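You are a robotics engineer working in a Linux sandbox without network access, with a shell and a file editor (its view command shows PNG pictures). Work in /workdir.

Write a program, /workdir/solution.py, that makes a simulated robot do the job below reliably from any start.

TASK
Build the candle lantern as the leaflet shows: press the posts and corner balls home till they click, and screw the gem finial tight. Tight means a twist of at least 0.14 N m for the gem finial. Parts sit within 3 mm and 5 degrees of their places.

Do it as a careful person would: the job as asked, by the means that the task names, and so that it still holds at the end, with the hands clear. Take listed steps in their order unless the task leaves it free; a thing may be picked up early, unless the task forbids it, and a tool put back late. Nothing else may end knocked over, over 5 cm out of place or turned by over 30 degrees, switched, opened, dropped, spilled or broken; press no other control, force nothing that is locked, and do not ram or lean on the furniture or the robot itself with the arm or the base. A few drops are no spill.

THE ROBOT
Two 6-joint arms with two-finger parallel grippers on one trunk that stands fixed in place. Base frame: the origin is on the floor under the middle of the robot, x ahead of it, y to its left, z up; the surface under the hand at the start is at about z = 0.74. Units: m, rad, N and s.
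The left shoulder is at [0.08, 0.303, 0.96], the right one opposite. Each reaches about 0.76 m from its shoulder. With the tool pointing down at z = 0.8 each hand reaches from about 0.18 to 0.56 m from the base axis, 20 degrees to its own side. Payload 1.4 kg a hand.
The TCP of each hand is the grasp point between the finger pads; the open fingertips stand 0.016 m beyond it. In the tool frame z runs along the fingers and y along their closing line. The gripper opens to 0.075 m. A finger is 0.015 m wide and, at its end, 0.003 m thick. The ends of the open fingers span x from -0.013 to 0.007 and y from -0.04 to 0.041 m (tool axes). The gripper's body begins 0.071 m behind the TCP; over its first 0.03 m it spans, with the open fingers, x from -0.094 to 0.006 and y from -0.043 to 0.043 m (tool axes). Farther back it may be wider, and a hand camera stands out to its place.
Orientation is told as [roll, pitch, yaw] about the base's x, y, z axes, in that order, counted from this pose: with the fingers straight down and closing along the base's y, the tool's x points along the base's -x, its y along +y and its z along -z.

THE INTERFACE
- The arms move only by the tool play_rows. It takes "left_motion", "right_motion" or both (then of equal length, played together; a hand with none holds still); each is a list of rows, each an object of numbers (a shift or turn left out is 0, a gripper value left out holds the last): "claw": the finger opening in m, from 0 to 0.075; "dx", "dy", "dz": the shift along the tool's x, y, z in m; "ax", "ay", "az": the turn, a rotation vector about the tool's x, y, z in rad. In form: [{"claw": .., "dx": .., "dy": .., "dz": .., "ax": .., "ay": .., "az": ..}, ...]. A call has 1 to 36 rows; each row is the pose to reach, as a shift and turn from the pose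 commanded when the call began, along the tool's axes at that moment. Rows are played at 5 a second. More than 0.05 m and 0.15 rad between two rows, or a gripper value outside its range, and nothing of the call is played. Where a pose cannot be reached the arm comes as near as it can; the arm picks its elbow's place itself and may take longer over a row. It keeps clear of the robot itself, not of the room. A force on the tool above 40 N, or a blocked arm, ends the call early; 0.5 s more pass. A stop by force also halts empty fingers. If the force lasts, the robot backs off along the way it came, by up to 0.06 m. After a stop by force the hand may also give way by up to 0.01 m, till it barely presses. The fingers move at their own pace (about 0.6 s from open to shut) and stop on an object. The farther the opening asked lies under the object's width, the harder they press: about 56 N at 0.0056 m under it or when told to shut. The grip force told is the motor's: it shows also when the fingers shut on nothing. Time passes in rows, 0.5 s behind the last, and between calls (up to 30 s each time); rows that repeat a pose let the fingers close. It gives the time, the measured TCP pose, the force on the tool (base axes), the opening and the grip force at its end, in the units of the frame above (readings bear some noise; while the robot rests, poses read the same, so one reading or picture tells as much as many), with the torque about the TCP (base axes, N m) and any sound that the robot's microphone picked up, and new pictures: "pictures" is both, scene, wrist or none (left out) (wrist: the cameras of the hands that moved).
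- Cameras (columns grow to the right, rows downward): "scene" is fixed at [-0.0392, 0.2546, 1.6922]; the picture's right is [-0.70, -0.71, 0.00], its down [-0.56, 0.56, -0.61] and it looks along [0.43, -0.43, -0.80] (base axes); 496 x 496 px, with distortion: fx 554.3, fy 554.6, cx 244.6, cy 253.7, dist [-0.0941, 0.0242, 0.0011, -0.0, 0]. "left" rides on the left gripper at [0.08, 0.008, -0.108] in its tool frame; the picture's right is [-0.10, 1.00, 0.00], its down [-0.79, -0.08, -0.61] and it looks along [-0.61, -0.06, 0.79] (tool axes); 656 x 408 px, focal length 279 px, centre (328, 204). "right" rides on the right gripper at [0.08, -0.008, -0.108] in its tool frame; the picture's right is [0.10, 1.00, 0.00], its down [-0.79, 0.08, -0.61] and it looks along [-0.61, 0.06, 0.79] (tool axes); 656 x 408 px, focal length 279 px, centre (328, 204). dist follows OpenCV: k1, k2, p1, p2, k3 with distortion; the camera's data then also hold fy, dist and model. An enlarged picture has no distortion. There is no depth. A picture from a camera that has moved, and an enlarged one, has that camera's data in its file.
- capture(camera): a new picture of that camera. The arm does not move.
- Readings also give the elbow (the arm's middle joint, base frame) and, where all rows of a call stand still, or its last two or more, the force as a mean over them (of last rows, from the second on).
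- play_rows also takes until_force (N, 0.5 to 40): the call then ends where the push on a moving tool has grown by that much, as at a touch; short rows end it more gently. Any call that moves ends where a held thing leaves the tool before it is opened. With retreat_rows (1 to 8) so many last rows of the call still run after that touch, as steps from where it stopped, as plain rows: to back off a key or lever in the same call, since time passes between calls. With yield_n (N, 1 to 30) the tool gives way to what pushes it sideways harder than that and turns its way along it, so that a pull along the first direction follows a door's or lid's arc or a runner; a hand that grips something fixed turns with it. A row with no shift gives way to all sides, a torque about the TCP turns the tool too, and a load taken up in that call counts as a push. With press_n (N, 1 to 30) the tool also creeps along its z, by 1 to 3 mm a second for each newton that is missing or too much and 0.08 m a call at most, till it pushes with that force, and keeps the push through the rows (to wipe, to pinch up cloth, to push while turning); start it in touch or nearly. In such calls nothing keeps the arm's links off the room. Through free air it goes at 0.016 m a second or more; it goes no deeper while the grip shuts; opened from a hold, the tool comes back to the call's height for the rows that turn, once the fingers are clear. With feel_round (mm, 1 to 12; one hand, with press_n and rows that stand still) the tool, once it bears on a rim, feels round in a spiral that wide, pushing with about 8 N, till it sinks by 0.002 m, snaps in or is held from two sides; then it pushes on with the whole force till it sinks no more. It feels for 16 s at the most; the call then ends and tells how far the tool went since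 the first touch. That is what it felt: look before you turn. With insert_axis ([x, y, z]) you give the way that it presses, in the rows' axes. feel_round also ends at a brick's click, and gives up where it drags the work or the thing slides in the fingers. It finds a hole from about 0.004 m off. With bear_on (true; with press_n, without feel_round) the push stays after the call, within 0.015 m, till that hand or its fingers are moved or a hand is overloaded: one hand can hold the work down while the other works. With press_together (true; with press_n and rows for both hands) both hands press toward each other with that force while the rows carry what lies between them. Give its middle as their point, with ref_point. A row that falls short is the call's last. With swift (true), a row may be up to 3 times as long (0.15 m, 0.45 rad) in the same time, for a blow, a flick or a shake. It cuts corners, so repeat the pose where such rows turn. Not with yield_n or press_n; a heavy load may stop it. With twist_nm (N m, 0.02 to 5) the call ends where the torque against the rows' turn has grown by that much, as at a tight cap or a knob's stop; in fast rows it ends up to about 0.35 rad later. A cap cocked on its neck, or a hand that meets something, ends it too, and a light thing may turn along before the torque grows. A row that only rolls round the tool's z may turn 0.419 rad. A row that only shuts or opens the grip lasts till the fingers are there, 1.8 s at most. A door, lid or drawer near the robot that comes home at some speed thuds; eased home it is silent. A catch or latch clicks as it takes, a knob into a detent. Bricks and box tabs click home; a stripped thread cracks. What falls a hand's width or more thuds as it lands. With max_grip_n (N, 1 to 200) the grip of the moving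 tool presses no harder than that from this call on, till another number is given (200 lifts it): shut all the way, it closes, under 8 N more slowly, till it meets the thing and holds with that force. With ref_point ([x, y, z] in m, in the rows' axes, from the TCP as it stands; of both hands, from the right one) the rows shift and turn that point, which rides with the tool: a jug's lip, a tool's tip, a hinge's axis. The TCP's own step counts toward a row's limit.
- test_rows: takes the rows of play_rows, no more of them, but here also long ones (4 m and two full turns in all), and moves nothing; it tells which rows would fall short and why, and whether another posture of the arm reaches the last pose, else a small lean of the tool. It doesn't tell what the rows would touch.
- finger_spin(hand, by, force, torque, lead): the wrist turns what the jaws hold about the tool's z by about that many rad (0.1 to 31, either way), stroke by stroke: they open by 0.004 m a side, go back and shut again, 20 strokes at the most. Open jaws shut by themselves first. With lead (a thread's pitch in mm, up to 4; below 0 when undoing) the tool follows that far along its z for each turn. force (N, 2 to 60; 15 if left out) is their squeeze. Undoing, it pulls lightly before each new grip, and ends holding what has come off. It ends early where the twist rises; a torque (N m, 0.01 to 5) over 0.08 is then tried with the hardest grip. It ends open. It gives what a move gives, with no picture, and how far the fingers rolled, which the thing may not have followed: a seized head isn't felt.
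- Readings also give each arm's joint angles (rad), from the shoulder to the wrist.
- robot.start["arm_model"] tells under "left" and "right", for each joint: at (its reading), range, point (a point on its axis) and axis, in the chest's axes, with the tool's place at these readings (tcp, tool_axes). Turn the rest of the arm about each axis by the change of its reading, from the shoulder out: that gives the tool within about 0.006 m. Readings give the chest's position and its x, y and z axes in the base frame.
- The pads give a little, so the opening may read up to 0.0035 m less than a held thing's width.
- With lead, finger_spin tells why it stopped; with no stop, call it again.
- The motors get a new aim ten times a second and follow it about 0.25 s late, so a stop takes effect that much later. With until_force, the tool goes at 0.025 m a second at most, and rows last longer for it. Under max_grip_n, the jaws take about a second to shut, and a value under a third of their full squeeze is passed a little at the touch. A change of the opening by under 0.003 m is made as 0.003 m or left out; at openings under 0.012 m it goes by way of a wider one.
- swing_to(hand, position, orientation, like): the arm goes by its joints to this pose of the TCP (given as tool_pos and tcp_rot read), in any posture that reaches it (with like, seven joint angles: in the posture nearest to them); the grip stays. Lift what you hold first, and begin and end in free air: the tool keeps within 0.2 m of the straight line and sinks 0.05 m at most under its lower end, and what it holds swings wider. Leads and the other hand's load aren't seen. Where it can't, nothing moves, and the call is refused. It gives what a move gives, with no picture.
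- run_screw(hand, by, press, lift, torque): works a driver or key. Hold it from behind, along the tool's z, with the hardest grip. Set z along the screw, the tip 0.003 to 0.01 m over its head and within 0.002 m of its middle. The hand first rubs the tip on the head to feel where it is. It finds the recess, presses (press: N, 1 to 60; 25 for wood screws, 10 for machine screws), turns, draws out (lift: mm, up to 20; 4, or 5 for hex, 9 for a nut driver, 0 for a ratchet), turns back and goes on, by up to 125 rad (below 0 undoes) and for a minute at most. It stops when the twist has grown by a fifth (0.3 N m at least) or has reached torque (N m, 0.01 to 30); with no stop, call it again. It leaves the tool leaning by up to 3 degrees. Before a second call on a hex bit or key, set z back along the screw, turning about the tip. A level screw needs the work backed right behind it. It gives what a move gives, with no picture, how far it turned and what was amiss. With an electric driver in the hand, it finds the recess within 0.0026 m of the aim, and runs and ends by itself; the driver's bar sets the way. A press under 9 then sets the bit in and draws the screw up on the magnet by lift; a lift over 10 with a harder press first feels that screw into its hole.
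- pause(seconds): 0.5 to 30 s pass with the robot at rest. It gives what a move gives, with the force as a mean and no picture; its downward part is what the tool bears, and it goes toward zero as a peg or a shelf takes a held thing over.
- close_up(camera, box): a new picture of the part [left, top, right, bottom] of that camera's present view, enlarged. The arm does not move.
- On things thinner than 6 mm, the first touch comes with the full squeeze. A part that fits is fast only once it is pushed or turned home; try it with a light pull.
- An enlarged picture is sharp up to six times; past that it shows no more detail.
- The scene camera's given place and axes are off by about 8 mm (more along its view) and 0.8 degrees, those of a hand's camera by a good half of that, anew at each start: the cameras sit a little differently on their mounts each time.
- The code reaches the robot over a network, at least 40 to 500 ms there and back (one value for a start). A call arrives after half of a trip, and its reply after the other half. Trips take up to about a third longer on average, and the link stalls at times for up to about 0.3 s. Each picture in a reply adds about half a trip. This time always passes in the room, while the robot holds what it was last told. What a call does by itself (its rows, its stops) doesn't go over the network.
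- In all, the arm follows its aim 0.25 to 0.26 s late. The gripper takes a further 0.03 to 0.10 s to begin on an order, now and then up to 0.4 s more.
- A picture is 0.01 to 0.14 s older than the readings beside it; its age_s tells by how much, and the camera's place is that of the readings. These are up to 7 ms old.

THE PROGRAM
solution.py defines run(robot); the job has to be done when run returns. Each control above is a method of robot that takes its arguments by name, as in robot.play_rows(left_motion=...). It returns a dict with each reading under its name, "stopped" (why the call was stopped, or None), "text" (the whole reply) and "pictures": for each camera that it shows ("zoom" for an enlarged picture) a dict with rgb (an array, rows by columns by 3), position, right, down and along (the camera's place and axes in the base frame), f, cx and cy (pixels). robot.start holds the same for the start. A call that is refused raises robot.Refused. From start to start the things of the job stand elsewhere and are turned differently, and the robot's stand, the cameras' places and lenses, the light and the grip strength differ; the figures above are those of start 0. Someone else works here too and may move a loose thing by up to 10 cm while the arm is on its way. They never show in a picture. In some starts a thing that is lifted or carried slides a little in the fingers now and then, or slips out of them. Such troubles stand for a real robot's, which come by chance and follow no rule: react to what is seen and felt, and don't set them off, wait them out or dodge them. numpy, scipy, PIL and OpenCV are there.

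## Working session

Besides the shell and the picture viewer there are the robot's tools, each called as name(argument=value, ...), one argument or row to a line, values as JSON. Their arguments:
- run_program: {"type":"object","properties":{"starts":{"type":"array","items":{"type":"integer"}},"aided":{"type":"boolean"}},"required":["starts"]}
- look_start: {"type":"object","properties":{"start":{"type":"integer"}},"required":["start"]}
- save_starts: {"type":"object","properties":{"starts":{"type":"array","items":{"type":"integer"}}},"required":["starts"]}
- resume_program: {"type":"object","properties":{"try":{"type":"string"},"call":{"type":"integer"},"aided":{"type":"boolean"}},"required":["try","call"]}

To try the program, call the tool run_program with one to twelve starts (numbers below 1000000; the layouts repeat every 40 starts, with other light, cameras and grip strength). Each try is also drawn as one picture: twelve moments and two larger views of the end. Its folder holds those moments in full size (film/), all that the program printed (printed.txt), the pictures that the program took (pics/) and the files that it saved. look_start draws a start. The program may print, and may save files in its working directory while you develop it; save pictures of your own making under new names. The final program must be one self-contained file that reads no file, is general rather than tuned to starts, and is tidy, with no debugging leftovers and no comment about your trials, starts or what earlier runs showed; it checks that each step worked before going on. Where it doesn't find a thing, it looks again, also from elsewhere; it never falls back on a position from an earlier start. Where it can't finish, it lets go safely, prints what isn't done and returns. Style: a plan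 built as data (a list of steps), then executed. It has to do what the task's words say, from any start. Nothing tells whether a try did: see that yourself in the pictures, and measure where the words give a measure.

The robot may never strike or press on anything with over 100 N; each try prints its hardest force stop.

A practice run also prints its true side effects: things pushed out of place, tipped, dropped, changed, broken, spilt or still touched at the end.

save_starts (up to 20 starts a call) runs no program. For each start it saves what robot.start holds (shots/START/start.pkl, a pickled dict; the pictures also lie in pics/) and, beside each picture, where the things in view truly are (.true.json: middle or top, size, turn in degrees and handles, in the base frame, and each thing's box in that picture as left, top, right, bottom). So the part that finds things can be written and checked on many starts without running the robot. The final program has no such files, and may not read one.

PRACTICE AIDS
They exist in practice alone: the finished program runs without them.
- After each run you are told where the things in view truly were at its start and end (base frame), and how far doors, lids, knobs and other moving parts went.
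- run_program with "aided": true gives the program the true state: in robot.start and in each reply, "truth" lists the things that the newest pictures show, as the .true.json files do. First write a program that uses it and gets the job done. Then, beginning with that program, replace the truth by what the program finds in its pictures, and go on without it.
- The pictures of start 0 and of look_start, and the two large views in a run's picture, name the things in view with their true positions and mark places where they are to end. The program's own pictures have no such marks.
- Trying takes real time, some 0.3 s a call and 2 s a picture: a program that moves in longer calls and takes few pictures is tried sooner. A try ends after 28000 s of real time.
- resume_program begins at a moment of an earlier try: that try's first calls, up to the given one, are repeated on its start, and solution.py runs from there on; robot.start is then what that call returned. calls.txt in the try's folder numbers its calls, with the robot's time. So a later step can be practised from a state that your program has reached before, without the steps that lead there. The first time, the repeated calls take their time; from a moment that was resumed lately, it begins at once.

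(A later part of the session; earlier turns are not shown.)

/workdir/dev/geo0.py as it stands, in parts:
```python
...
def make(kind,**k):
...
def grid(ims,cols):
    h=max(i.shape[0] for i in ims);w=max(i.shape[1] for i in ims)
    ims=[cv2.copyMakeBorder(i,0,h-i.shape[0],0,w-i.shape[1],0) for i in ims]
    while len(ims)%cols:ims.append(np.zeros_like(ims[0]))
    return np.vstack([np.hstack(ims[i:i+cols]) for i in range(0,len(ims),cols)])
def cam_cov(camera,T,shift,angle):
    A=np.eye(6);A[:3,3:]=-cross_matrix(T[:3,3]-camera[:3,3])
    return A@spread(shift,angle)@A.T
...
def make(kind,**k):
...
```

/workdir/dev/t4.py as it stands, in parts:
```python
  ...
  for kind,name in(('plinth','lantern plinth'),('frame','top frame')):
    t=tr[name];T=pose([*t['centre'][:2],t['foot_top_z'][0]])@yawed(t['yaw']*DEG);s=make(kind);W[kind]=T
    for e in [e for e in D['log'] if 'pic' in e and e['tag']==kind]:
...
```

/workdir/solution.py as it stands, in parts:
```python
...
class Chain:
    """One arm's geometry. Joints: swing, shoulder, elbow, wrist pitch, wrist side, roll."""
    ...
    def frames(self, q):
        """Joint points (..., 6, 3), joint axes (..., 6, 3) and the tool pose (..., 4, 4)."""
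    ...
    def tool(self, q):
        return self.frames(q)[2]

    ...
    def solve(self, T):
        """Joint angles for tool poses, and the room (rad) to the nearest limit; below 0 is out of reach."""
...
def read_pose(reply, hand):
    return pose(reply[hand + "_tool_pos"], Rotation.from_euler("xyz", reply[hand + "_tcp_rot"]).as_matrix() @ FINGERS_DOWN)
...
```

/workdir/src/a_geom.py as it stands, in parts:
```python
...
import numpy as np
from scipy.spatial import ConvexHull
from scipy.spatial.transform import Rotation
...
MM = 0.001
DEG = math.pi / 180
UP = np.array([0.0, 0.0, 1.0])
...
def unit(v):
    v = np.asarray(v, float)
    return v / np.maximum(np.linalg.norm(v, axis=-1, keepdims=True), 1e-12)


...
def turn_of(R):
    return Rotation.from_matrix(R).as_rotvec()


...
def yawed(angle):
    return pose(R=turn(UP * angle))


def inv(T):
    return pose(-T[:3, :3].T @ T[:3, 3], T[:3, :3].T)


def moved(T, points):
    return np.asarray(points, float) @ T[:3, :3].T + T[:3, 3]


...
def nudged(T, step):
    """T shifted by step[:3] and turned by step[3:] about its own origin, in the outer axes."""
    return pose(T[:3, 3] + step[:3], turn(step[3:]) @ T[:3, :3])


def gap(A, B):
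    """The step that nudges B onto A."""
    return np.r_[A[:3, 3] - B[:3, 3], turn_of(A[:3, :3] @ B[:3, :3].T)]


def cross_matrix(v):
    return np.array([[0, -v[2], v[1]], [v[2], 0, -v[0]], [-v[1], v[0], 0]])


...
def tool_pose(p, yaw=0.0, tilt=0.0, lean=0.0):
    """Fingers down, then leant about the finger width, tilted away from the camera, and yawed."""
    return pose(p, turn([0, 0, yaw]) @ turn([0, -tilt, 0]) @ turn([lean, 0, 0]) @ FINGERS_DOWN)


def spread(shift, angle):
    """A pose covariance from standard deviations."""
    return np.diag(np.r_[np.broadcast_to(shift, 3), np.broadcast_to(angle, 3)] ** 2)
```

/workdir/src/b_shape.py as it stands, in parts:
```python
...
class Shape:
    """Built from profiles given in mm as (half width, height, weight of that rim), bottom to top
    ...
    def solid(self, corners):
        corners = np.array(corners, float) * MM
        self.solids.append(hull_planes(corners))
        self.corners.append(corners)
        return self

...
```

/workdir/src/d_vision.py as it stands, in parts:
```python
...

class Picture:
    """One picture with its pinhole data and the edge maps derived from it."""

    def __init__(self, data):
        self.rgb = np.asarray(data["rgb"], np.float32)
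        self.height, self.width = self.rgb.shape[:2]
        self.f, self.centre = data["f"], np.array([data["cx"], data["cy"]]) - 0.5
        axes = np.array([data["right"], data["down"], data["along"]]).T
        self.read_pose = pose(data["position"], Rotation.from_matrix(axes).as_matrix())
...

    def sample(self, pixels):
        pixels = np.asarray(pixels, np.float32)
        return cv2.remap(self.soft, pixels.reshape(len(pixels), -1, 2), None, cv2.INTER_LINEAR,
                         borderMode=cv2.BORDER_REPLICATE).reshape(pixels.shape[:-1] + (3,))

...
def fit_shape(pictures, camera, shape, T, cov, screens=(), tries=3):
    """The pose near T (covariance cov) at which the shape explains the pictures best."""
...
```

run_program(
  starts=[3],
)

```text
start 3: the program ran to its end; ended at 110 s after 104 calls; force stops 0; side effects: none; picture: runs/010_start3/film.png
truly, at the start (base frame, m): lantern plinth middle [0.377, -0.105, 0.753], turned 30.0 degrees; mirror pane middle [0.25, 0.169, 0.797], turned -90.0 degrees; lattice pane middle [0.318, 0.169, 0.797], turned -90.0 degrees; lattice pane middle [0.386, 0.17, 0.797], turned -90.0 degrees; lattice pane middle [0.454, 0.171, 0.797], turned -90.0 degrees; candle cup middle [0.248, -0.285, 0.76], turned -147.0 degrees; battery candle middle [0.241, -0.382, 0.781], turned -22.0 degrees; top frame middle [0.39, -0.297, 0.759], turned 76.0 degrees; lantern roof middle [0.463, -0.474, 0.774], turned -89.0 degrees; grooved post middle [0.253, 0.049, 0.808], turned -90.0 degrees; grooved post middle [0.321, 0.049, 0.808], turned -90.0 degrees; grooved post middle [0.389, 0.05, 0.808], turned -90.0 degrees; grooved post middle [0.457, 0.051, 0.808], turned -90.0 degrees; gem finial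 middle [0.221, -0.462, 0.76], turned -90.0 degrees; corner ball middle [0.35, -0.465, 0.758], turned 141.0 degrees; corner ball middle [0.305, -0.422, 0.758], turned -80.0 degrees
truly, at the end (base frame, m): lantern plinth middle [0.377, -0.105, 0.753], turned 30.0 degrees; mirror pane middle [0.25, 0.169, 0.797], turned -90.0 degrees; lattice pane middle [0.318, 0.169, 0.797], turned -90.0 degrees; lattice pane middle [0.386, 0.17, 0.797], turned -90.0 degrees; lattice pane middle [0.454, 0.171, 0.797], turned -90.0 degrees; candle cup middle [0.248, -0.285, 0.76], turned -147.0 degrees; battery candle middle [0.241, -0.382, 0.781], turned -22.0 degrees; top frame middle [0.39, -0.297, 0.759], turned 76.0 degrees; lantern roof middle [0.463, -0.474, 0.774], turned -89.0 degrees; grooved post middle [0.253, 0.049, 0.808], turned -90.0 degrees; grooved post middle [0.321, 0.049, 0.808], turned -90.0 degrees; grooved post middle [0.389, 0.05, 0.808], turned -90.0 degrees; grooved post middle [0.457, 0.051, 0.808], turned -90.0 degrees; gem finial middle [0.221, -0.462, 0.76], turned -90.0 degrees; corner ball middle [0.35, -0.465, 0.758], turned 141.0 degrees; corner ball middle [0.305, -0.422, 0.758], turned -80.0 degrees
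arrive [-0.5 -0.3  1.8  0.3 -0.2  0.1]
same [-0.5 -0.2  1.8  0.3 -0.2  0.1]
same [-0.5 -0.2  1.8  0.3 -0.3  0.2]
same [-0.4 -0.2  1.8  0.3 -0.3  0.2]
x+ 1 [ 0.4 -0.2  1.6  0.3 -0.3  0.1]
x+ 2 [ 1.1  0.   1.1  0.3 -0.3  0.1]
x+ 3 [ 2.6 -0.1  0.7  0.3 -0.3  0.1]
x+ 4 [ 2.7 -0.3  0.5  0.3 -0.3  0.1]
x+ 5 [ 4.5  0.1 -0.3  0.2 -0.4 -0.1]
x+ 6 [ 5.4  0.6  0.3  0.2 -0.4 -0.1]
x+ 7 [ 5.9  0.6  0.7  0.2 -0.4 -0.1]
x+ 8 [ 7.   0.9  0.3  0.2 -0.4 -0.1]
z- 2 [ 7.2  0.7 -0.4  0.3 -0.2 -0.1]
z- 4 [ 8.2  0.8 -0.8  0.3 -0.5 -0.1]
z- 6 [ 8.2  0.7 -2.7  0.3 -0.6 -0.1]
z- 8 [ 7.9  1.  -4.3  0.3 -0.6 -0.1]
z- 10 [ 7.8  0.8 -6.2  0.3 -0.5 -0.1]
z- 12 [ 7.5  0.6 -8.5  0.3 -0.5 -0.1]
z- 14 [  8.2   0.4 -10.8   0.3  -0.5   0.1]
z- 16 [  8.2   0.7 -12.2   0.4  -0.6   0.1]
reapproach [-0.9  0.   1.6  0.3 -0.2  0.2]
reapproach [ 0.6  0.8  2.5  0.3 -0.3  0.1]
reapproach [ 0.5  0.4  3.4  0.2 -0.4  0. ]
reapproach [-0.3 -0.2  1.7  0.2 -0.2  0.1]
servo [1.2 0.9 1.  0.5]
servo [0.9 1.  2.8 0.6]
servo [2.7 1.8 0.7 0.2]
servo [4.2 1.  1.  1.4]
servo [1.2 0.6 1.1 0.8]
servo [1.3 0.9 0.6 0.5]
arrive [ 1.3 -1.2  2.1 -0.1 -0.1 -0.4]
same [ 1.3 -1.2  2.3 -0.1 -0.1 -0.4]
same [ 1.3 -1.2  2.3 -0.1 -0.1 -0.4]
same [ 1.3 -1.2  2.3 -0.1 -0.1 -0.4]
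x+ 1 [ 1.6 -1.6  2.3 -0.1 -0.1 -0.3]
x+ 2 [ 2.5 -1.4  1.8 -0.  -0.2 -0.3]
x+ 3 [ 3.7 -0.8  2.3 -0.1 -0.3 -0.2]
x+ 4 [ 4.4 -0.9  2.  -0.1 -0.3 -0.2]
x+ 5 [ 5.8 -0.2  1.3 -0.1 -0.3 -0.2]
x+ 6 [ 7.  -1.2  2.  -0.1 -0.3 -0.3]
x+ 7 [ 7.3 -0.4  1.8 -0.1 -0.3 -0.3]
x+ 8 [ 7.4 -0.4  1.8 -0.1 -0.3 -0.3]
z- 2 [ 7.9 -0.5  1.  -0.1 -0.3 -0.2]
z- 4 [ 8.4 -0.4  0.2 -0.1 -0.3 -0.2]
z- 6 [ 7.5 -0.4 -5.9 -0.2  0.2 -0.2]
z- 8 [ 8.  -0.6 -7.4 -0.2  0.  -0.2]
z- 10 [ 8.1 -0.4 -8.1 -0.2  0.  -0.2]
z- 12 [ 8.7 -0.1 -9.5 -0.2 -0.1 -0.2]
z- 14 [  9.    0.6 -12.4  -0.2  -0.1  -0.2]
z- 16 [  8.4   0.1 -16.5  -0.2   0.2  -0.2]
reapproach [ 0.5 -0.8 -3.1 -0.2  0.4  0.1]
reapproach [-0.2 -0.1 -4.  -0.3  0.4 -0.1]
reapproach [ 1.1 -0.5 -3.3 -0.2  0.4 -0. ]
reapproach [ 0.5 -0.4 -3.5 -0.4  0.5 -0.1]
servo [2.2 3.  2.3 2. ]
servo [1.7 0.9 1.4 1.1]
servo [5.5 6.1 0.5 0.9]
servo [6.1 1.7 2.2 0.4]
servo [2.3 3.9 2.6 0.8]
servo [3.8 1.9 3.  2.4]
```

```bash
cd /workdir
cat > src/f_belief.py <<'E'


# ---------------------------------------------------------------------------
# What is known: one Gaussian over the arms' errors and the poses of all bodies
# ---------------------------------------------------------------------------

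def carry(A, B):
    """Maps a step of pose A to the step of a pose B that is fixed to it."""
    M = np.eye(6)
    M[:3, 3:] = -cross_matrix(B[:3, 3] - A[:3, 3])
    return M


def both(T):
    """Turns a step from the axes of T into the outer axes."""
    return np.kron(np.eye(2), T[:3, :3])


class Belief:
    """Also serves as the room's frame, the parent of all that stands by itself."""

    def __init__(self):
        self.cov, self.owners = np.zeros((0, 0)), []

    def pose(self):
        return np.eye(4)

    def jacobian(self):
        return np.zeros((6, len(self.cov)))

    def add(self, owner, cov):
        self.owners.append(owner)
        self.cov = block_diag(self.cov, cov)
        return slice(len(self.cov) - len(cov), len(self.cov))

    def restate(self, slot, rows, noise):
        """Makes a slot's errors a linear function of the present ones, plus noise."""
        mixed = rows @ self.cov
        self.cov[slot], self.cov[:, slot] = mixed, mixed.T
        self.cov[slot, slot] = mixed @ rows.T + noise

    def update(self, H, info, pull):
        shared = self.cov @ H.T
        gain = shared @ np.linalg.inv(np.eye(len(H)) + info @ H @ shared)
        self.cov = self.cov - gain @ info @ shared.T
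        self.cov = (self.cov + self.cov.T) / 2
        step = gain @ pull
        for owner in self.owners:
            owner.absorb(step[owner.slot])

    def relation(self, body, frame):
        """The Jacobian and covariance of a body's pose as seen from another frame (room axes)."""
        H = body.jacobian() - carry(frame.pose(), body.pose()) @ frame.jacobian()
        return H, H @ self.cov @ H.T


class Body:
    """A rigid thing at pose T in its parent: the room, a hand or another body."""

    def __init__(self, belief, kind=None, name=""):
        self.belief, self.kind, self.name = belief, kind, name
        self.parent, self.T = None, np.eye(4)
        self.slot = belief.add(self, np.zeros((6, 6)))

    def pose(self):
        return self.parent.pose() @ self.T

    def jacobian(self):
        outer = self.parent.pose()
        J = carry(outer, outer @ self.T) @ self.parent.jacobian()
        J[:, self.slot] += both(outer)
        return J

    def absorb(self, step):
        self.T = nudged(self.T, step)

    def put(self, parent, T, cov):
        """Starts afresh at T in the parent."""
        self.parent, self.T = parent, T
        self.belief.restate(self.slot, self.belief.jacobian(), cov)

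    def attach(self, parent):
        """Changes the parent and keeps all that is known."""
        rows = both(parent.pose()).T @ self.belief.relation(self, parent)[0]
        self.parent, self.T = parent, inv(parent.pose()) @ self.pose()
        self.belief.restate(self.slot, rows, 0)

    def loosen(self, cov):
        self.belief.cov[self.slot, self.slot] += cov

    def expect(self, frame, T, deviations):
        """Takes it as measured that the body is at T in a frame, within deviations along T's own axes."""
        there = frame.pose() @ T
        info = both(there) @ np.diag(np.asarray(deviations, float) ** -2) @ both(there).T
        self.belief.update(self.belief.relation(self, frame)[0], info, info @ gap(there, self.pose()))
E
cat > src/g_arm.py <<'E'


# ---------------------------------------------------------------------------
# An arm: its readings, its true pose as far as it is known, and its motions
# ---------------------------------------------------------------------------

ROW_KEYS = ("dx", "dy", "dz", "ax", "ay", "az")
WIDEST = 75 * MM
LINK_MASSES = (1.2, 0.8, 0.45, 0.4, 0.4)
WOBBLE = 0.0025
# Mean and deviation of the errors between readings and truth.
JOINT_ERRORS = np.vstack([
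    [(0, WOBBLE)] * 6,                                                # what the terms below leave over
    [(0, 0.03)] * 6,                                                  # zero offsets
    [(0, 0), (0.004, 0.002), (0.004, 0.002), (0.014, 0.006), (0.014, 0.006), (0, 0)],  # give under weight
    [(0, 0), (0.002, 0.003), (0.002, 0.003), (0.002, 0.003), (0.002, 0.003), (0, 0)],  # play
    [(0, 0.005)] * 12])                                               # eccentricity
FRAME_ERRORS = np.vstack([
    [(0, 0.003)] * 3, [(0, 0.008), (-0.014, 0.008), (0, 0.008)],      # the arm's foot
    [(0, 0.002)] * 3, [(0, 0.001)] * 3])                              # link lengths, hand


class Trouble(Exception):
    """A step did not go as planned."""


class Arm:
    def __init__(self, robot, belief, name):
        self.robot, self.belief, self.name = robot, belief, name
        self.chain = Chain(robot.start["arm_model"][name], np.array(robot.start["chest position"]))
        errors = np.vstack([JOINT_ERRORS, FRAME_ERRORS])
        self.errors, self.slot = errors[:, 0], belief.add(self, np.diag(errors[:, 1] ** 2))
        self.read = read_pose(robot.start, name)
        self.q, self.known = self.chain.solve(self.read)[0], None
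        self.mount = inv(self.read) @ Picture(robot.start["pictures"][name]).read_pose
        self.camera = Body(belief)
        self.camera.put(self, self.mount, spread(4 * MM, 0.45 * DEG))
        self.held, self.sounds = None, ""
        self.hear(robot.start)

    def truly(self, q):
        """The true tool pose at joint readings q, and its Jacobian by the errors."""
        points, axes, T = self.chain.frames(q)
        centres = np.vstack([(points[1:4] + points[2:5]) / 2, points[4] + np.outer([0.03, 0.09], T[:3, 2])])
        moments = np.cross(centres[None] - points[:, None], -9.81 * UP) * np.array(LINK_MASSES)[:, None]
        load = (np.triu(np.einsum("jki,ji->jk", moments, axes), -1)).sum(1)
        terms = np.hstack([np.diag(t) for t in (np.ones(6), np.ones(6), load, np.tanh(load / 0.1), np.sin(q), np.cos(q))])
        points, axes, T = self.chain.frames(q + terms @ self.errors[:len(JOINT_ERRORS)])
        shifts = np.hstack([unit(points[2:5] - points[1:4]).T, T[:3, :3]])
        frame = np.hstack([carry(pose(self.chain.base), T), np.vstack([shifts, 0 * shifts])])
        joints = np.vstack([np.cross(axes, T[:3, 3] - points).T, axes.T])
        return nudged(T, frame @ self.errors[len(JOINT_ERRORS):]), np.hstack([joints @ terms, frame])

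    def pose(self):
        self.known = self.known or self.truly(self.q)
        return self.known[0]

    def jacobian(self):
        self.pose()
        J = self.belief.jacobian()
        J[:, self.slot] = self.known[1]
        return J

    def absorb(self, step):
        self.errors, self.known = self.errors + step, None

    def joints_for(self, T):
        """The joint readings at which the tool truly is at T, and their room to the limits."""
        read = T
        for _ in range(3):
            q = self.chain.solve(read)[0]
            read = nudged(self.chain.tool(q), gap(T, self.truly(q)[0]))
        return self.chain.solve(read)

    def sense(self, read):
        q = self.chain.solve(read)[0]
        way = np.linalg.norm(q - self.q)
        keep = math.exp(-way / 0.35 - 0.08 * min(1, way / 0.01))
        wobble = slice(self.slot.start, self.slot.start + 6)
        self.belief.restate(wobble, keep * np.eye(len(self.belief.cov))[wobble], np.eye(6) * (1 - keep ** 2) * WOBBLE ** 2)
        self.errors[:6] *= keep
        self.read, self.q, self.known = read, q, None

    def hear(self, reply):
        self.sense(read_pose(reply, self.name))
        self.opening, self.reply = reply[self.name + "_opening"], reply
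        self.force = np.array(reply[self.name + "_force"])
        self.sounds += str(reply.get("sound") or "")
        return reply

    def rows(self, reads, claw=None):
        rows = []
        for read in reads:
            step = inv(self.read) @ read
            rows.append(dict(zip(ROW_KEYS, np.r_[step[:3, 3], turn_of(step[:3, :3])].tolist())))
            if claw is not None:
                rows[-1]["claw"] = float(np.clip(claw, 0, WIDEST))
        return rows

    def play(self, reads, claw=None, **options):
        """Plays poses, given as they would be read, until a call is stopped."""
        for first in range(0, len(reads), 36):
            motion = {self.name + "_motion": self.rows(reads[first:first + 36], claw)}
            if self.hear(self.robot.play_rows(**motion, **options))["stopped"]:
                break
        return self.reply["stopped"]

    def swing(self, corners, claw=None, pace=1.0):
        """Goes through joint postures, easing in and out."""
        corners = np.vstack([self.q, corners])
        fine = np.vstack([np.linspace(a, b, 40) for a, b in zip(corners, corners[1:])])
        reads = self.chain.tool(fine)
        shifts = np.linalg.norm(np.diff(reads[:, :3, 3], axis=0), axis=1) / 0.036
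        turns = Rotation.from_matrix(reads[1:, :3, :3] @ reads[:-1, :3, :3].transpose(0, 2, 1)).magnitude() / 0.125
        way = np.r_[0, np.cumsum(np.maximum(shifts, turns) / pace)]
        speeds = np.r_[0.5, np.ones(max(0, math.ceil(way[-1] - 1.25))), 0.5, 0.25]
        marks = np.cumsum(speeds) / speeds.sum() * way[-1]
        return self.play(self.chain.tool(np.array([np.interp(marks, way, joint) for joint in fine.T]).T), claw)

    def glide(self, T, stride=12 * MM, claw=None, **options):
        """Takes the tool straight to where it truly is at T."""
        start, step = self.pose(), gap(T, self.pose())
        count = math.ceil(max(np.linalg.norm(step[:3]) / stride, np.linalg.norm(step[3:]) / 0.1, 0.1))
        joints = [self.joints_for(nudged(start, step * (k + 1) / count))[0] for k in range(count)]
        return self.play(self.chain.tool(np.array(joints)), claw, **options)

    def grip(self, claw):
        return self.play([self.read] * 2, claw)

    def shoot(self, points=None, most=4.0):
        """A picture, enlarged around points of the room if any are given."""
        zoom = 1
        if points is not None:
            lens = Picture.lens(self.robot.start["pictures"][self.name])
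            pixels = lens.project(moved(inv(self.camera.pose()), points))
            size = np.array([lens.width, lens.height])
            low, high = np.clip(pixels.min(0), 0, size), np.clip(pixels.max(0), 0, size)
            zoom = min(most, (size / (high - low + 16)).min())
        if zoom > 1.1:
            corner = np.clip((low + high - size / zoom) / 2, 0, size - size / zoom)
            reply = self.robot.close_up(camera=self.name, box=np.r_[corner, corner + size / zoom].tolist())
        else:
            reply = self.robot.capture(camera=self.name)
        picture = Picture(reply["pictures"]["zoom" if zoom > 1.1 else self.name])
        self.sense(picture.read_pose @ inv(self.mount))
        return picture
E
python3 - <<'E'
s=open('/workdir/src/a_geom.py').read()
s=s.replace("from scipy.spatial import ConvexHull","from scipy.linalg import block_diag\nfrom scipy.spatial import ConvexHull")
open('/workdir/src/a_geom.py','w').write(s)
s=open('/workdir/src/d_vision.py').read()
a=s.index("class Picture:");b=s.index("    def sample(self, pixels):")
s=s[:a]+'''class Lens:
    """A camera's pinhole data and its place as the robot reads it."""

    def __init__(self, data):
        self.height, self.width = np.shape(data["rgb"])[:2]
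        self.f, self.centre = data["f"], np.array([data["cx"], data["cy"]]) - 0.5
        axes = np.array([data["right"], data["down"], data["along"]]).T
        self.read_pose = pose(data["position"], Rotation.from_matrix(axes).as_matrix())

    def project(self, points):
        return points[..., :2] / np.maximum(points[..., 2:], 1e-3) * self.f + self.centre

    def rays(self, pixels):
        flat = (np.asarray(pixels, float) - self.centre) / self.f
        return unit(np.concatenate([flat, np.ones(flat.shape[:-1] + (1,))], -1))

    def shows(self, points, border=3):
        u, v = np.moveaxis(self.project(points), -1, 0)
        return ((points[..., 2] > 0.03) & (u > border) & (v > border)
                & (u < self.width - 1 - border) & (v < self.height - 1 - border))


class Picture(Lens):
    """One picture with the edge maps derived from it."""

    def __init__(self, data):
        super().__init__(data)
        self.rgb = np.asarray(data["rgb"], np.float32)
        self.soft = cv2.GaussianBlur(self.rgb, (0, 0), 0.8)
        wide = cv2.GaussianBlur(self.rgb, (0, 0), 1.2)
        self.slopes = [cv2.Sobel(wide, cv2.CV_32F, 1 - k, k) / 8 for k in (0, 1)]
        steepness = np.sqrt((self.slopes[0] ** 2 + self.slopes[1] ** 2).mean(2))
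        self.floor = float(np.clip(2.2 * np.median(steepness), 1.5, 4.0))
        self.maps = {}

'''+s[b:]
open('/workdir/src/d_vision.py','w').write(s)
s=open('/workdir/src/g_arm.py').read()
s=s.replace('''        self.mount = inv(self.read) @ Picture(robot.start["pictures"][name]).read_pose
''','''        self.lens = Lens(robot.start["pictures"][name])
        self.mount = inv(self.read) @ self.lens.read_pose
''').replace('''            lens = Picture.lens(self.robot.start["pictures"][self.name])
            pixels = lens.project(moved(inv(self.camera.pose()), points))
            size = np.array([lens.width, lens.height])
''','''            pixels = self.lens.project(moved(inv(self.camera.pose()), points))
            size = np.array([self.lens.width, self.lens.height])
''')
open('/workdir/src/g_arm.py','w').write(s)
E
cat > dev/e8.py <<'E'
import pickle
def run(robot):
    B=Belief();A={h:Arm(robot,B,h) for h in('left','right')};log=[]
    def snap(a,box,tag):
        r=robot.close_up(camera=a.name,box=box) if box else robot.capture(camera=a.name)
        log.append(dict(h=a.name,tag=tag,pic=list(r['pictures'].values())[0],w=a.opening,keys=list(r.keys())))
    def go(a,p,yaw=0,tilt=0,claw=None):
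        q,room=a.chain.solve(tool_pose(p,yaw*DEG,tilt*DEG));st=a.swing([q],claw)
        if st or room<0:print(a.name,p,room,st)
    for h,s in(('left',1),('right',-1)):
        go(A[h],[.3,.46*s,1.02]);snap(A[h],[164,110,492,314],'fingers')
    for h,views in(('left',[(.27,.3,0),(.27,.05,0),(.36,.14,-50)]),('right',[(.27,-.52,0),(.27,-.3,0),(.27,-.05,0),(.36,-.2,50)])):
        a=A[h]
        for x,y,yaw in views:
            go(a,[x,y,1.02],yaw,0,0.012)
            for box in(None,[60,0,388,204],[268,0,596,204]):snap(a,box,'view')
        go(a,[.3,.46*(1 if h=='left' else -1),1.02])
    print(log[0]['keys'])
    pickle.dump(dict(start=dict(robot.start),log=log),open('log.pkl','wb'))
E
cat src/[abdefg]_*.py dev/e8.py > solution.py
```

```text
(no output)
```

run_program(
  starts=[0,10,12,14],
)

```text
start 0: the program ran to its end; ended at 32 s after 34 calls; force stops 0; side effects: none; picture: runs/011_start0/film.png
truly, at the start (base frame, m): lantern plinth middle [0.487, -0.206, 0.753], turned -164.0 degrees; mirror pane middle [0.289, 0.076, 0.797], turned -88.0 degrees; lattice pane middle [0.357, 0.078, 0.797], turned -88.0 degrees; lattice pane middle [0.425, 0.081, 0.797], turned -88.0 degrees; lattice pane middle [0.493, 0.084, 0.797], turned -88.0 degrees; candle cup middle [0.275, -0.359, 0.76], turned 64.0 degrees; battery candle middle [0.289, -0.499, 0.781], turned -176.0 degrees; top frame middle [0.437, -0.395, 0.759], turned -15.0 degrees; lantern roof middle [0.483, -0.562, 0.774], turned -90.0 degrees; grooved post middle [0.296, -0.044, 0.808], turned -88.0 degrees; grooved post middle [0.364, -0.041, 0.808], turned -88.0 degrees; grooved post middle [0.432, -0.038, 0.808], turned -88.0 degrees; grooved post middle [0.5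, -0.035, 0.808], turned -88.0 degrees; gem finial middle [0.298, -0.585, 0.76], turned -90.0 degrees; corner ball middle [0.246, -0.549, 0.751], turned 23.0 degrees; corner ball middle [0.358, -0.52, 0.758], turned 5.0 degrees
truly, at the end (base frame, m): lantern plinth middle [0.487, -0.206, 0.753], turned -164.0 degrees; mirror pane middle [0.289, 0.076, 0.797], turned -88.0 degrees; lattice pane middle [0.357, 0.078, 0.797], turned -88.0 degrees; lattice pane middle [0.425, 0.081, 0.797], turned -88.0 degrees; lattice pane middle [0.493, 0.084, 0.797], turned -88.0 degrees; candle cup middle [0.275, -0.359, 0.76], turned 64.0 degrees; battery candle middle [0.289, -0.499, 0.781], turned -176.0 degrees; top frame middle [0.437, -0.395, 0.759], turned -15.0 degrees; lantern roof middle [0.483, -0.562, 0.774], turned -90.0 degrees; grooved post middle [0.296, -0.044, 0.808], turned -88.0 degrees; grooved post middle [0.364, -0.041, 0.808], turned -88.0 degrees; grooved post middle [0.432, -0.038, 0.808], turned -88.0 degrees; grooved post middle [0.5, -0.035, 0.808], turned -88.0 degrees; gem finial middle [0.298, -0.585, 0.76], turned -90.0 degrees; corner ball middle [0.246, -0.549, 0.751], turned 23.0 degrees; corner ball middle [0.358, -0.52, 0.758], turned 5.0 degrees
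left [0.27, 0.05, 1.02] -0.0015272149296563509 None
left [0.36, 0.14, 1.02] -0.04940787831918314 None
right [0.27, -0.05, 1.02] -0.0011112577099738896 None
['stopped', 'text', '2.00 times; it has an f, cx and cy of its own', 'pictures']

start 10: the program ran to its end; ended at 39 s after 34 calls; force stops 0; side effects: none; picture: runs/011_start10/film.png
truly, at the start (base frame, m): lantern plinth middle [0.312, -0.111, 0.753], turned 157.0 degrees; mirror pane middle [0.247, 0.189, 0.797], turned -93.0 degrees; lattice pane middle [0.315, 0.185, 0.797], turned -93.0 degrees; lattice pane middle [0.383, 0.181, 0.797], turned -93.0 degrees; lattice pane middle [0.451, 0.177, 0.797], turned -93.0 degrees; candle cup middle [0.233, -0.287, 0.76], turned 50.0 degrees; battery candle middle [0.22, -0.383, 0.781], turned 111.0 degrees; top frame middle [0.403, -0.325, 0.759], turned -90.0 degrees; lantern roof middle [0.435, -0.496, 0.774], turned -143.0 degrees; grooved post middle [0.241, 0.069, 0.808], turned -93.0 degrees; grooved post middle [0.309, 0.065, 0.808], turned -93.0 degrees; grooved post middle [0.377, 0.061, 0.808], turned -93.0 degrees; grooved post middle [0.445, 0.057, 0.808], turned -93.0 degrees; gem finial middle [0.16, -0.493, 0.752], turned 122.0 degrees; corner ball middle [0.232, -0.438, 0.758], turned 154.0 degrees; corner ball middle [0.303, -0.43, 0.758], turned -90.0 degrees
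truly, at the end (base frame, m): lantern plinth middle [0.312, -0.111, 0.753], turned 157.0 degrees; mirror pane middle [0.247, 0.189, 0.797], turned -93.0 degrees; lattice pane middle [0.315, 0.185, 0.797], turned -93.0 degrees; lattice pane middle [0.383, 0.181, 0.797], turned -93.0 degrees; lattice pane middle [0.451, 0.177, 0.797], turned -93.0 degrees; candle cup middle [0.233, -0.287, 0.76], turned 50.0 degrees; battery candle middle [0.22, -0.383, 0.781], turned 111.0 degrees; top frame middle [0.403, -0.325, 0.759], turned -90.0 degrees; lantern roof middle [0.435, -0.496, 0.774], turned -143.0 degrees; grooved post middle [0.241, 0.069, 0.808], turned -93.0 degrees; grooved post middle [0.309, 0.065, 0.808], turned -93.0 degrees; grooved post middle [0.377, 0.061, 0.808], turned -93.0 degrees; grooved post middle [0.445, 0.057, 0.808], turned -93.0 degrees; gem finial middle [0.16, -0.493, 0.752], turned 122.0 degrees; corner ball middle [0.232, -0.438, 0.758], turned 154.0 degrees; corner ball middle [0.303, -0.43, 0.758], turned -90.0 degrees
left [0.27, 0.05, 1.02] -0.0017625756394130665 None
left [0.36, 0.14, 1.02] -0.04971364259237365 None
right [0.27, -0.05, 1.02] -0.0023264842665677854 None
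['stopped', 'text', '2.00 times; it has an f, cx and cy of its own', 'pictures']

start 12: the program ran to its end; ended at 36 s after 34 calls; force stops 0; side effects: none; picture: runs/011_start12/film.png
truly, at the start (base frame, m): lantern plinth middle [0.508, -0.144, 0.753], turned 27.0 degrees; mirror pane middle [0.385, 0.129, 0.797], turned -91.0 degrees; lattice pane middle [0.453, 0.128, 0.797], turned -91.0 degrees; lattice pane middle [0.521, 0.127, 0.797], turned -91.0 degrees; lattice pane middle [0.589, 0.126, 0.797], turned -91.0 degrees; candle cup middle [0.422, -0.301, 0.76], turned 172.0 degrees; battery candle middle [0.373, -0.413, 0.781], turned 53.0 degrees; top frame middle [0.553, -0.375, 0.759], turned -90.0 degrees; lantern roof middle [0.58, -0.624, 0.766], turned -114.0 degrees; grooved post middle [0.385, 0.009, 0.808], turned -91.0 degrees; grooved post middle [0.453, 0.008, 0.808], turned -91.0 degrees; grooved post middle [0.521, 0.007, 0.808], turned -91.0 degrees; grooved post middle [0.589, 0.006, 0.808], turned -91.0 degrees; gem finial middle [0.327, -0.551, 0.753], turned 79.0 degrees; corner ball middle [0.435, -0.534, 0.758], turned 43.0 degrees; corner ball middle [0.453, -0.48, 0.758], turned -90.0 degrees
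truly, at the end (base frame, m): lantern plinth middle [0.508, -0.144, 0.753], turned 27.0 degrees; mirror pane middle [0.385, 0.129, 0.797], turned -91.0 degrees; lattice pane middle [0.453, 0.128, 0.797], turned -91.0 degrees; lattice pane middle [0.521, 0.127, 0.797], turned -91.0 degrees; lattice pane middle [0.589, 0.126, 0.797], turned -91.0 degrees; candle cup middle [0.422, -0.301, 0.76], turned 172.0 degrees; battery candle middle [0.373, -0.413, 0.781], turned 53.0 degrees; top frame middle [0.553, -0.375, 0.759], turned -90.0 degrees; lantern roof middle [0.58, -0.624, 0.766], turned -114.0 degrees; grooved post middle [0.385, 0.009, 0.808], turned -91.0 degrees; grooved post middle [0.453, 0.008, 0.808], turned -91.0 degrees; grooved post middle [0.521, 0.007, 0.808], turned -91.0 degrees; grooved post middle [0.589, 0.006, 0.808], turned -91.0 degrees; gem finial middle [0.327, -0.551, 0.753], turned 79.0 degrees; corner ball middle [0.435, -0.534, 0.758], turned 43.0 degrees; corner ball middle [0.453, -0.48, 0.758], turned -90.0 degrees
left [0.27, 0.05, 1.02] -0.0023056469198616814 None
left [0.36, 0.14, 1.02] -0.050108073809997045 None
right [0.27, -0.05, 1.02] -0.0017152219921932055 None
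['stopped', 'text', '2.00 times; it has an f, cx and cy of its own', 'pictures']

start 14: the program ran to its end; ended at 25 s after 34 calls; force stops 0; side effects: none; picture: runs/011_start14/film.png
truly, at the start (base frame, m): lantern plinth middle [0.465, 0.16, 0.753], turned 48.0 degrees; mirror pane middle [0.388, 0.438, 0.797], turned -91.0 degrees; lattice pane middle [0.456, 0.437, 0.797], turned -91.0 degrees; lattice pane middle [0.524, 0.436, 0.797], turned -91.0 degrees; lattice pane middle [0.592, 0.435, 0.797], turned -91.0 degrees; candle cup middle [0.392, -0.004, 0.76], turned 88.0 degrees; battery candle middle [0.311, -0.075, 0.759], turned 94.0 degrees; top frame middle [0.558, -0.058, 0.759], turned 51.0 degrees; lantern roof middle [0.6, -0.215, 0.774], turned -109.0 degrees; grooved post middle [0.388, 0.318, 0.808], turned -91.0 degrees; grooved post middle [0.456, 0.317, 0.808], turned -91.0 degrees; grooved post middle [0.524, 0.316, 0.808], turned -91.0 degrees; grooved post middle [0.592, 0.315, 0.808], turned -91.0 degrees; gem finial middle [0.367, -0.246, 0.76], turned 64.0 degrees; corner ball middle [0.518, -0.211, 0.758], turned 130.0 degrees; corner ball middle [0.432, -0.067, 0.758], turned -73.0 degrees
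truly, at the end (base frame, m): lantern plinth middle [0.465, 0.16, 0.753], turned 48.0 degrees; mirror pane middle [0.388, 0.438, 0.797], turned -91.0 degrees; lattice pane middle [0.456, 0.437, 0.797], turned -91.0 degrees; lattice pane middle [0.524, 0.436, 0.797], turned -91.0 degrees; lattice pane middle [0.592, 0.435, 0.797], turned -91.0 degrees; candle cup middle [0.392, -0.004, 0.76], turned 88.0 degrees; battery candle middle [0.311, -0.075, 0.759], turned 94.0 degrees; top frame middle [0.558, -0.058, 0.759], turned 51.0 degrees; lantern roof middle [0.6, -0.215, 0.774], turned -109.0 degrees; grooved post middle [0.388, 0.318, 0.808], turned -91.0 degrees; grooved post middle [0.456, 0.317, 0.808], turned -91.0 degrees; grooved post middle [0.524, 0.316, 0.808], turned -91.0 degrees; grooved post middle [0.592, 0.315, 0.808], turned -91.0 degrees; gem finial middle [0.367, -0.246, 0.76], turned 64.0 degrees; corner ball middle [0.518, -0.211, 0.758], turned 130.0 degrees; corner ball middle [0.432, -0.067, 0.758], turned -73.0 degrees
left [0.27, 0.05, 1.02] -0.002275604954830035 None
left [0.36, 0.14, 1.02] -0.0502038471452213 None
right [0.27, -0.05, 1.02] -0.002303770839917174 None
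['stopped', 'text', '2.00 times; it has an f, cx and cy of its own', 'pictures']
```

```bash
cd /workdir && cat > dev/load.py <<'E'
import pickle,time,glob,json,sys
for f in sorted(glob.glob('/workdir/src/*.py'))+['/workdir/dev/geo0.py']:exec(compile(open(f).read(),f,'exec'))
def bgr(p,g=.8):return (255*((p['rgb'] if isinstance(p,dict) else p.rgb)[:,:,::-1]/255.)**g).astype(np.uint8)
U=np.array([MM]*3+[DEG]*3)
E
python3 - <<'E'
exec(open('/workdir/dev/load.py').read())
ims=[]
for st in(0,10,14):
    L=pickle.load(open(f'/workdir/runs/011_start{st}/log.pkl','rb'))['log']
    ims+=[bgr(L[i]['pic'],1) for i in (2,5,14,17)]
cv2.imwrite('/workdir/tmp/a.png',grid([ims[i] for i in (0,4,8,1,5,9,2,6,10,3,7,11)],3))
E
```

```text
(no output)
```

View /workdir/tmp/a.png

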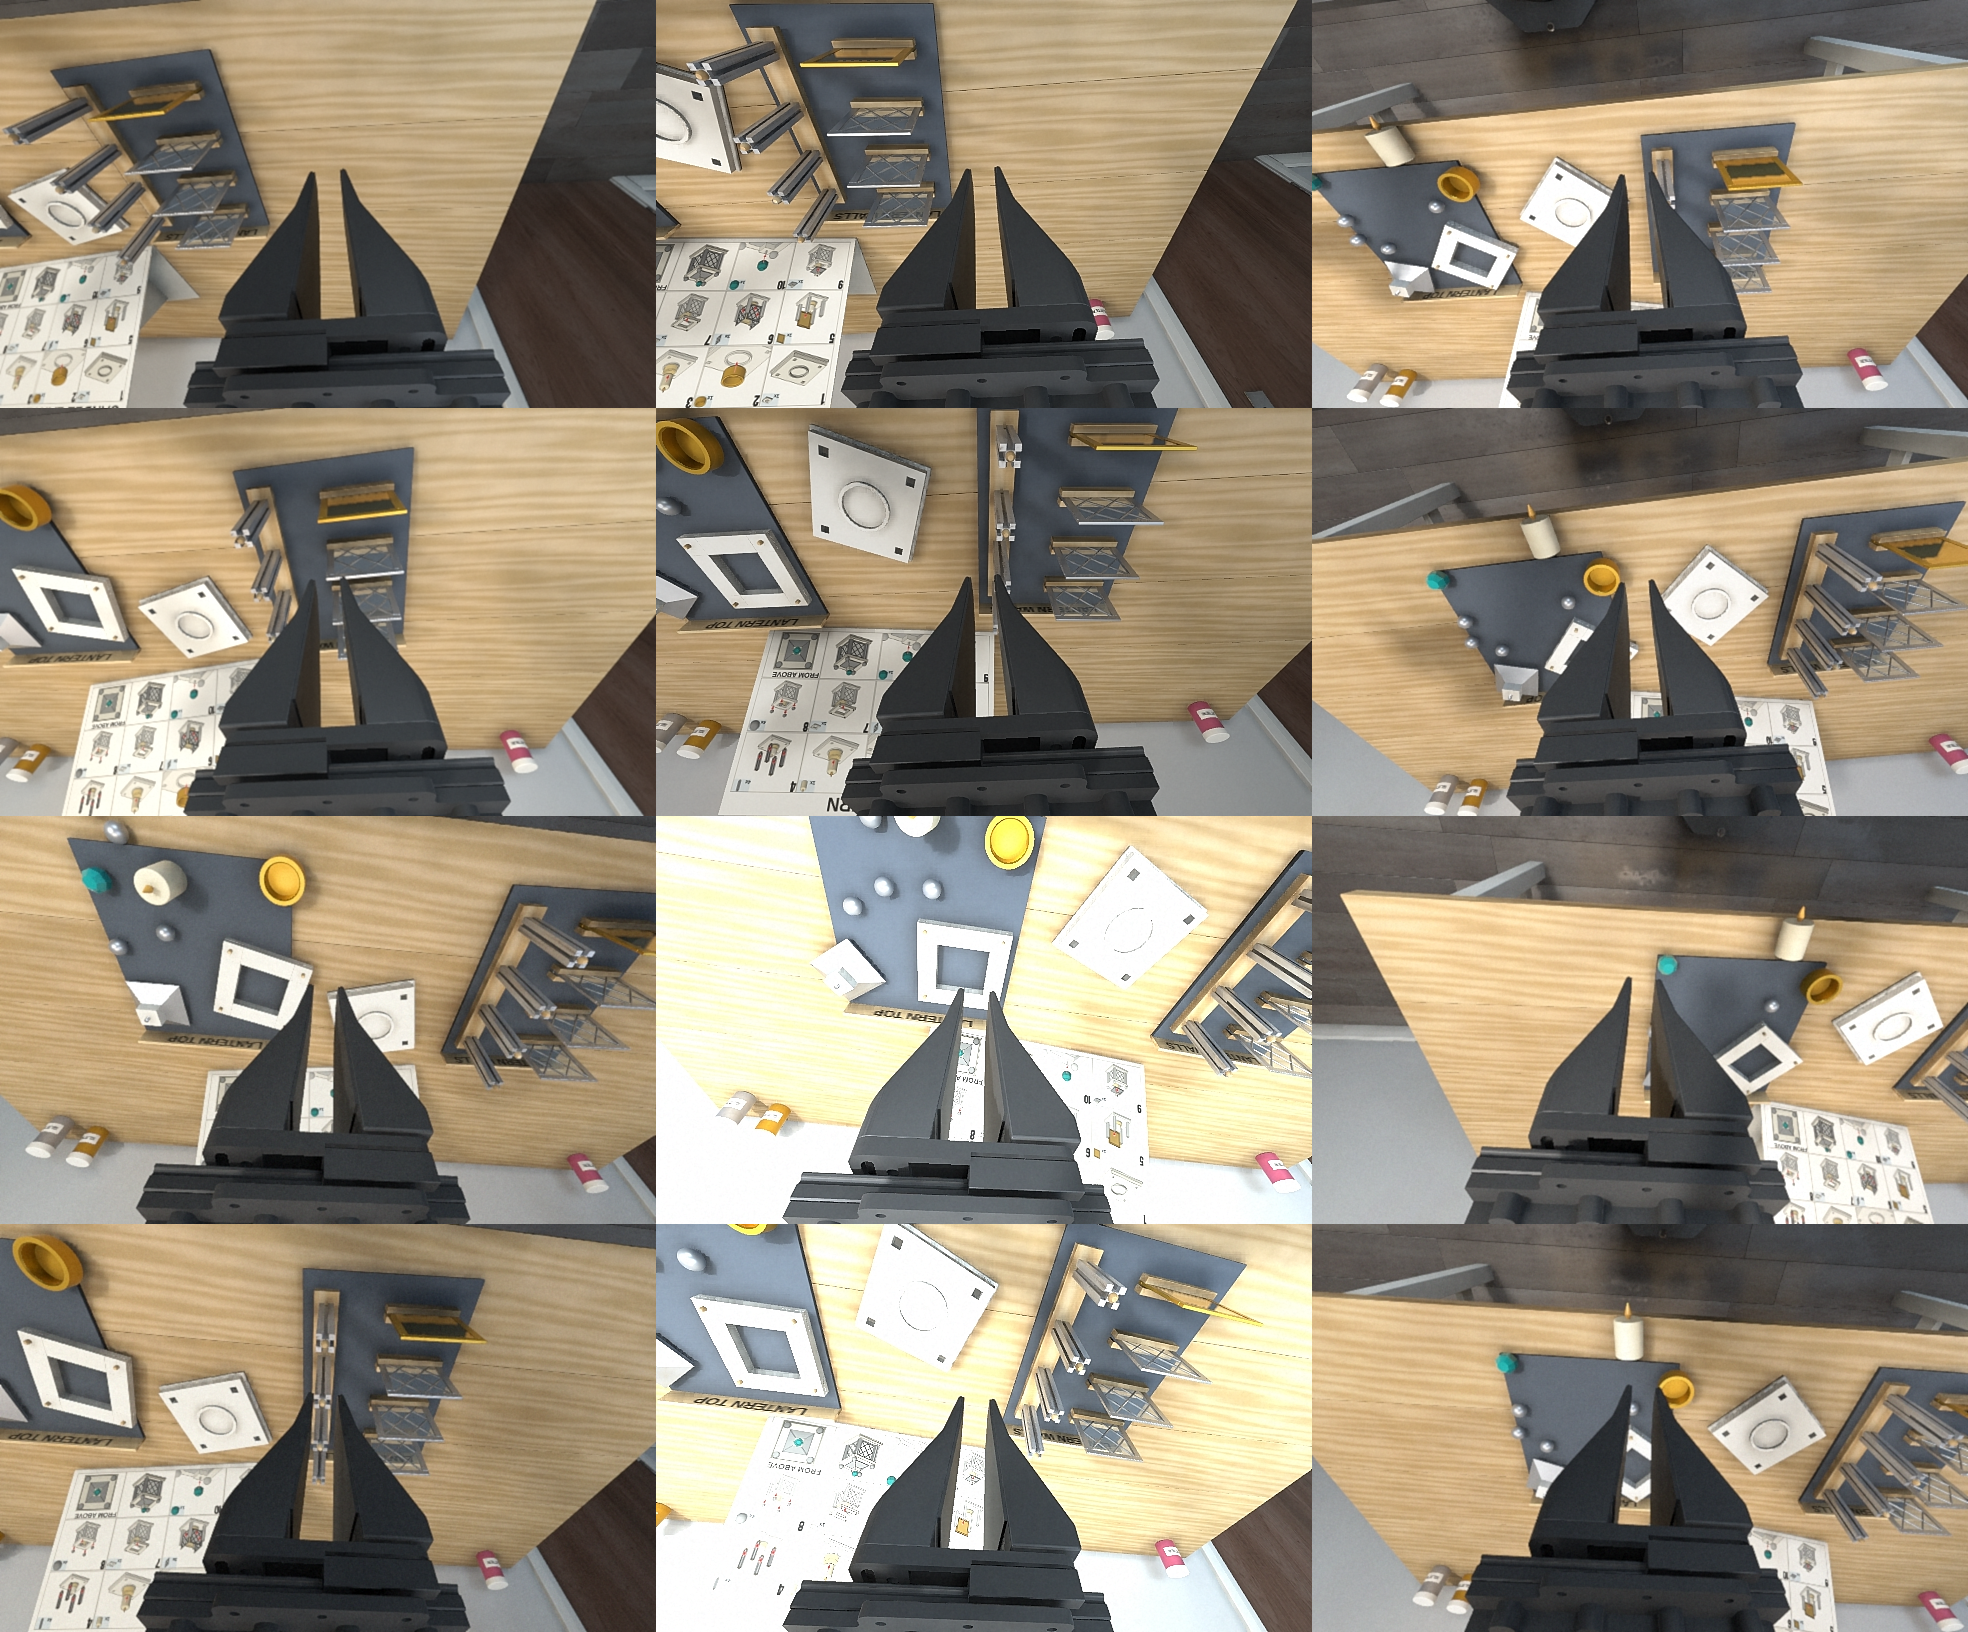

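```bash
cd /workdir && cat > dev/truth.py <<'E'
def truth_of(st):
    T={}
    for f in glob.glob(f'/workdir/shots/{st}/pics/*.true.json'):
        for t in json.load(open(f))['things']:T[(t['name'],tuple(t['centre']))]=t
    return list(T.values())
E
cat > dev/t12.py <<'E'
exec(open('/workdir/dev/load.py').read());exec(open('dev/truth.py').read())
def merged(items):
    s=Shape()
    for sh,T in items:
        m=sh.marks.copy();m[:,:3]=moved(T,m[:,:3])
        for k in(3,6,9):m[:,k:k+3]=m[:,k:k+3]@T[:3,:3].T
        s.marks=np.vstack([s.marks,m])
        for c in sh.corners:s.solid(moved(T,c)/MM)
    return s
ims=[]
for st,idx in((0,(5,17,14,11)),(12,(5,17,14,20))):
    tr=truth_of(st);L=pickle.load(open(f'runs/011_start{st}/log.pkl','rb'))['log']
    items=[]
    for t in tr:
        k={'lantern plinth':'plinth','top frame':'frame','grooved post':'post'}.get(t['name'])
        if k:items.append((make(k),pose([*t['centre'][:2],t['foot_top_z'][0]+(.012 if k=='post' else 0)])@yawed(t['yaw']*DEG)))
    P=[t for t in tr if 'post' in t['name']];F=pose([*np.mean([t['centre'][:2] for t in P],0),.748])@yawed((P[0]['yaw']+90)*DEG)
    S=merged([(s,inv(F)@T) for s,T in items])
    for n,i in enumerate(idx):
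        e=L[i];pic=Picture(e['pic']);cam=pic.read_pose
        f=fit_shape([pic],cam,S,F,cam_cov(cam,F,6*MM,2.5*DEG));f=fit_shape([pic],cam,S,f.T,cam_cov(cam,F,4*MM,1*DEG));cam=F@inv(f.T)@cam
        O=F if n<2 else pose([.4,-.45,.748])
        ys,xs=np.meshgrid(np.arange(-160,200,.75)*MM,np.arange(-220,260,.75)*MM)
        u=pic.project(moved(inv(cam)@O,np.stack([xs,ys,0*xs],-1)));im=cv2.remap(bgr(pic),u.astype(np.float32),None,cv2.INTER_CUBIC)
        for v in range(-200,260,20):
            r=int((v+220)/.75);im[r,::4]=(0,0,255);cv2.putText(im,str(v),(0,r),0,.35,(0,0,0))
        for v in range(-160,200,20):
            r=int((v+160)/.75);im[::4,r]=(0,0,255)
            if v%40==0:cv2.putText(im,str(v),(r,10),0,.35,(0,0,0))
        ims.append(im);print(st,i,f.support,moved(inv(O),cam[:3,3]))
cv2.imwrite('tmp/a.png',grid(ims,4))
E
python3 dev/t12.py
```

```text
0 5 0.4612535958056751 [-0.207  0.101  0.373]
0 17 0.5380585031060334 [-0.214 -0.005  0.373]
0 14 0.5129897737869009 [-0.21   0.142  0.375]
0 11 0.5190004220164188 [-0.212 -0.079  0.379]
12 5 0.4519428325912437 [-0.315  0.043  0.387]
12 17 0.36836574000240874 [-0.298 -0.077  0.375]
12 14 0.48267966967241893 [-0.208  0.14   0.371]
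12 20 0.38978261051101226 [-0.087  0.191  0.373]
```

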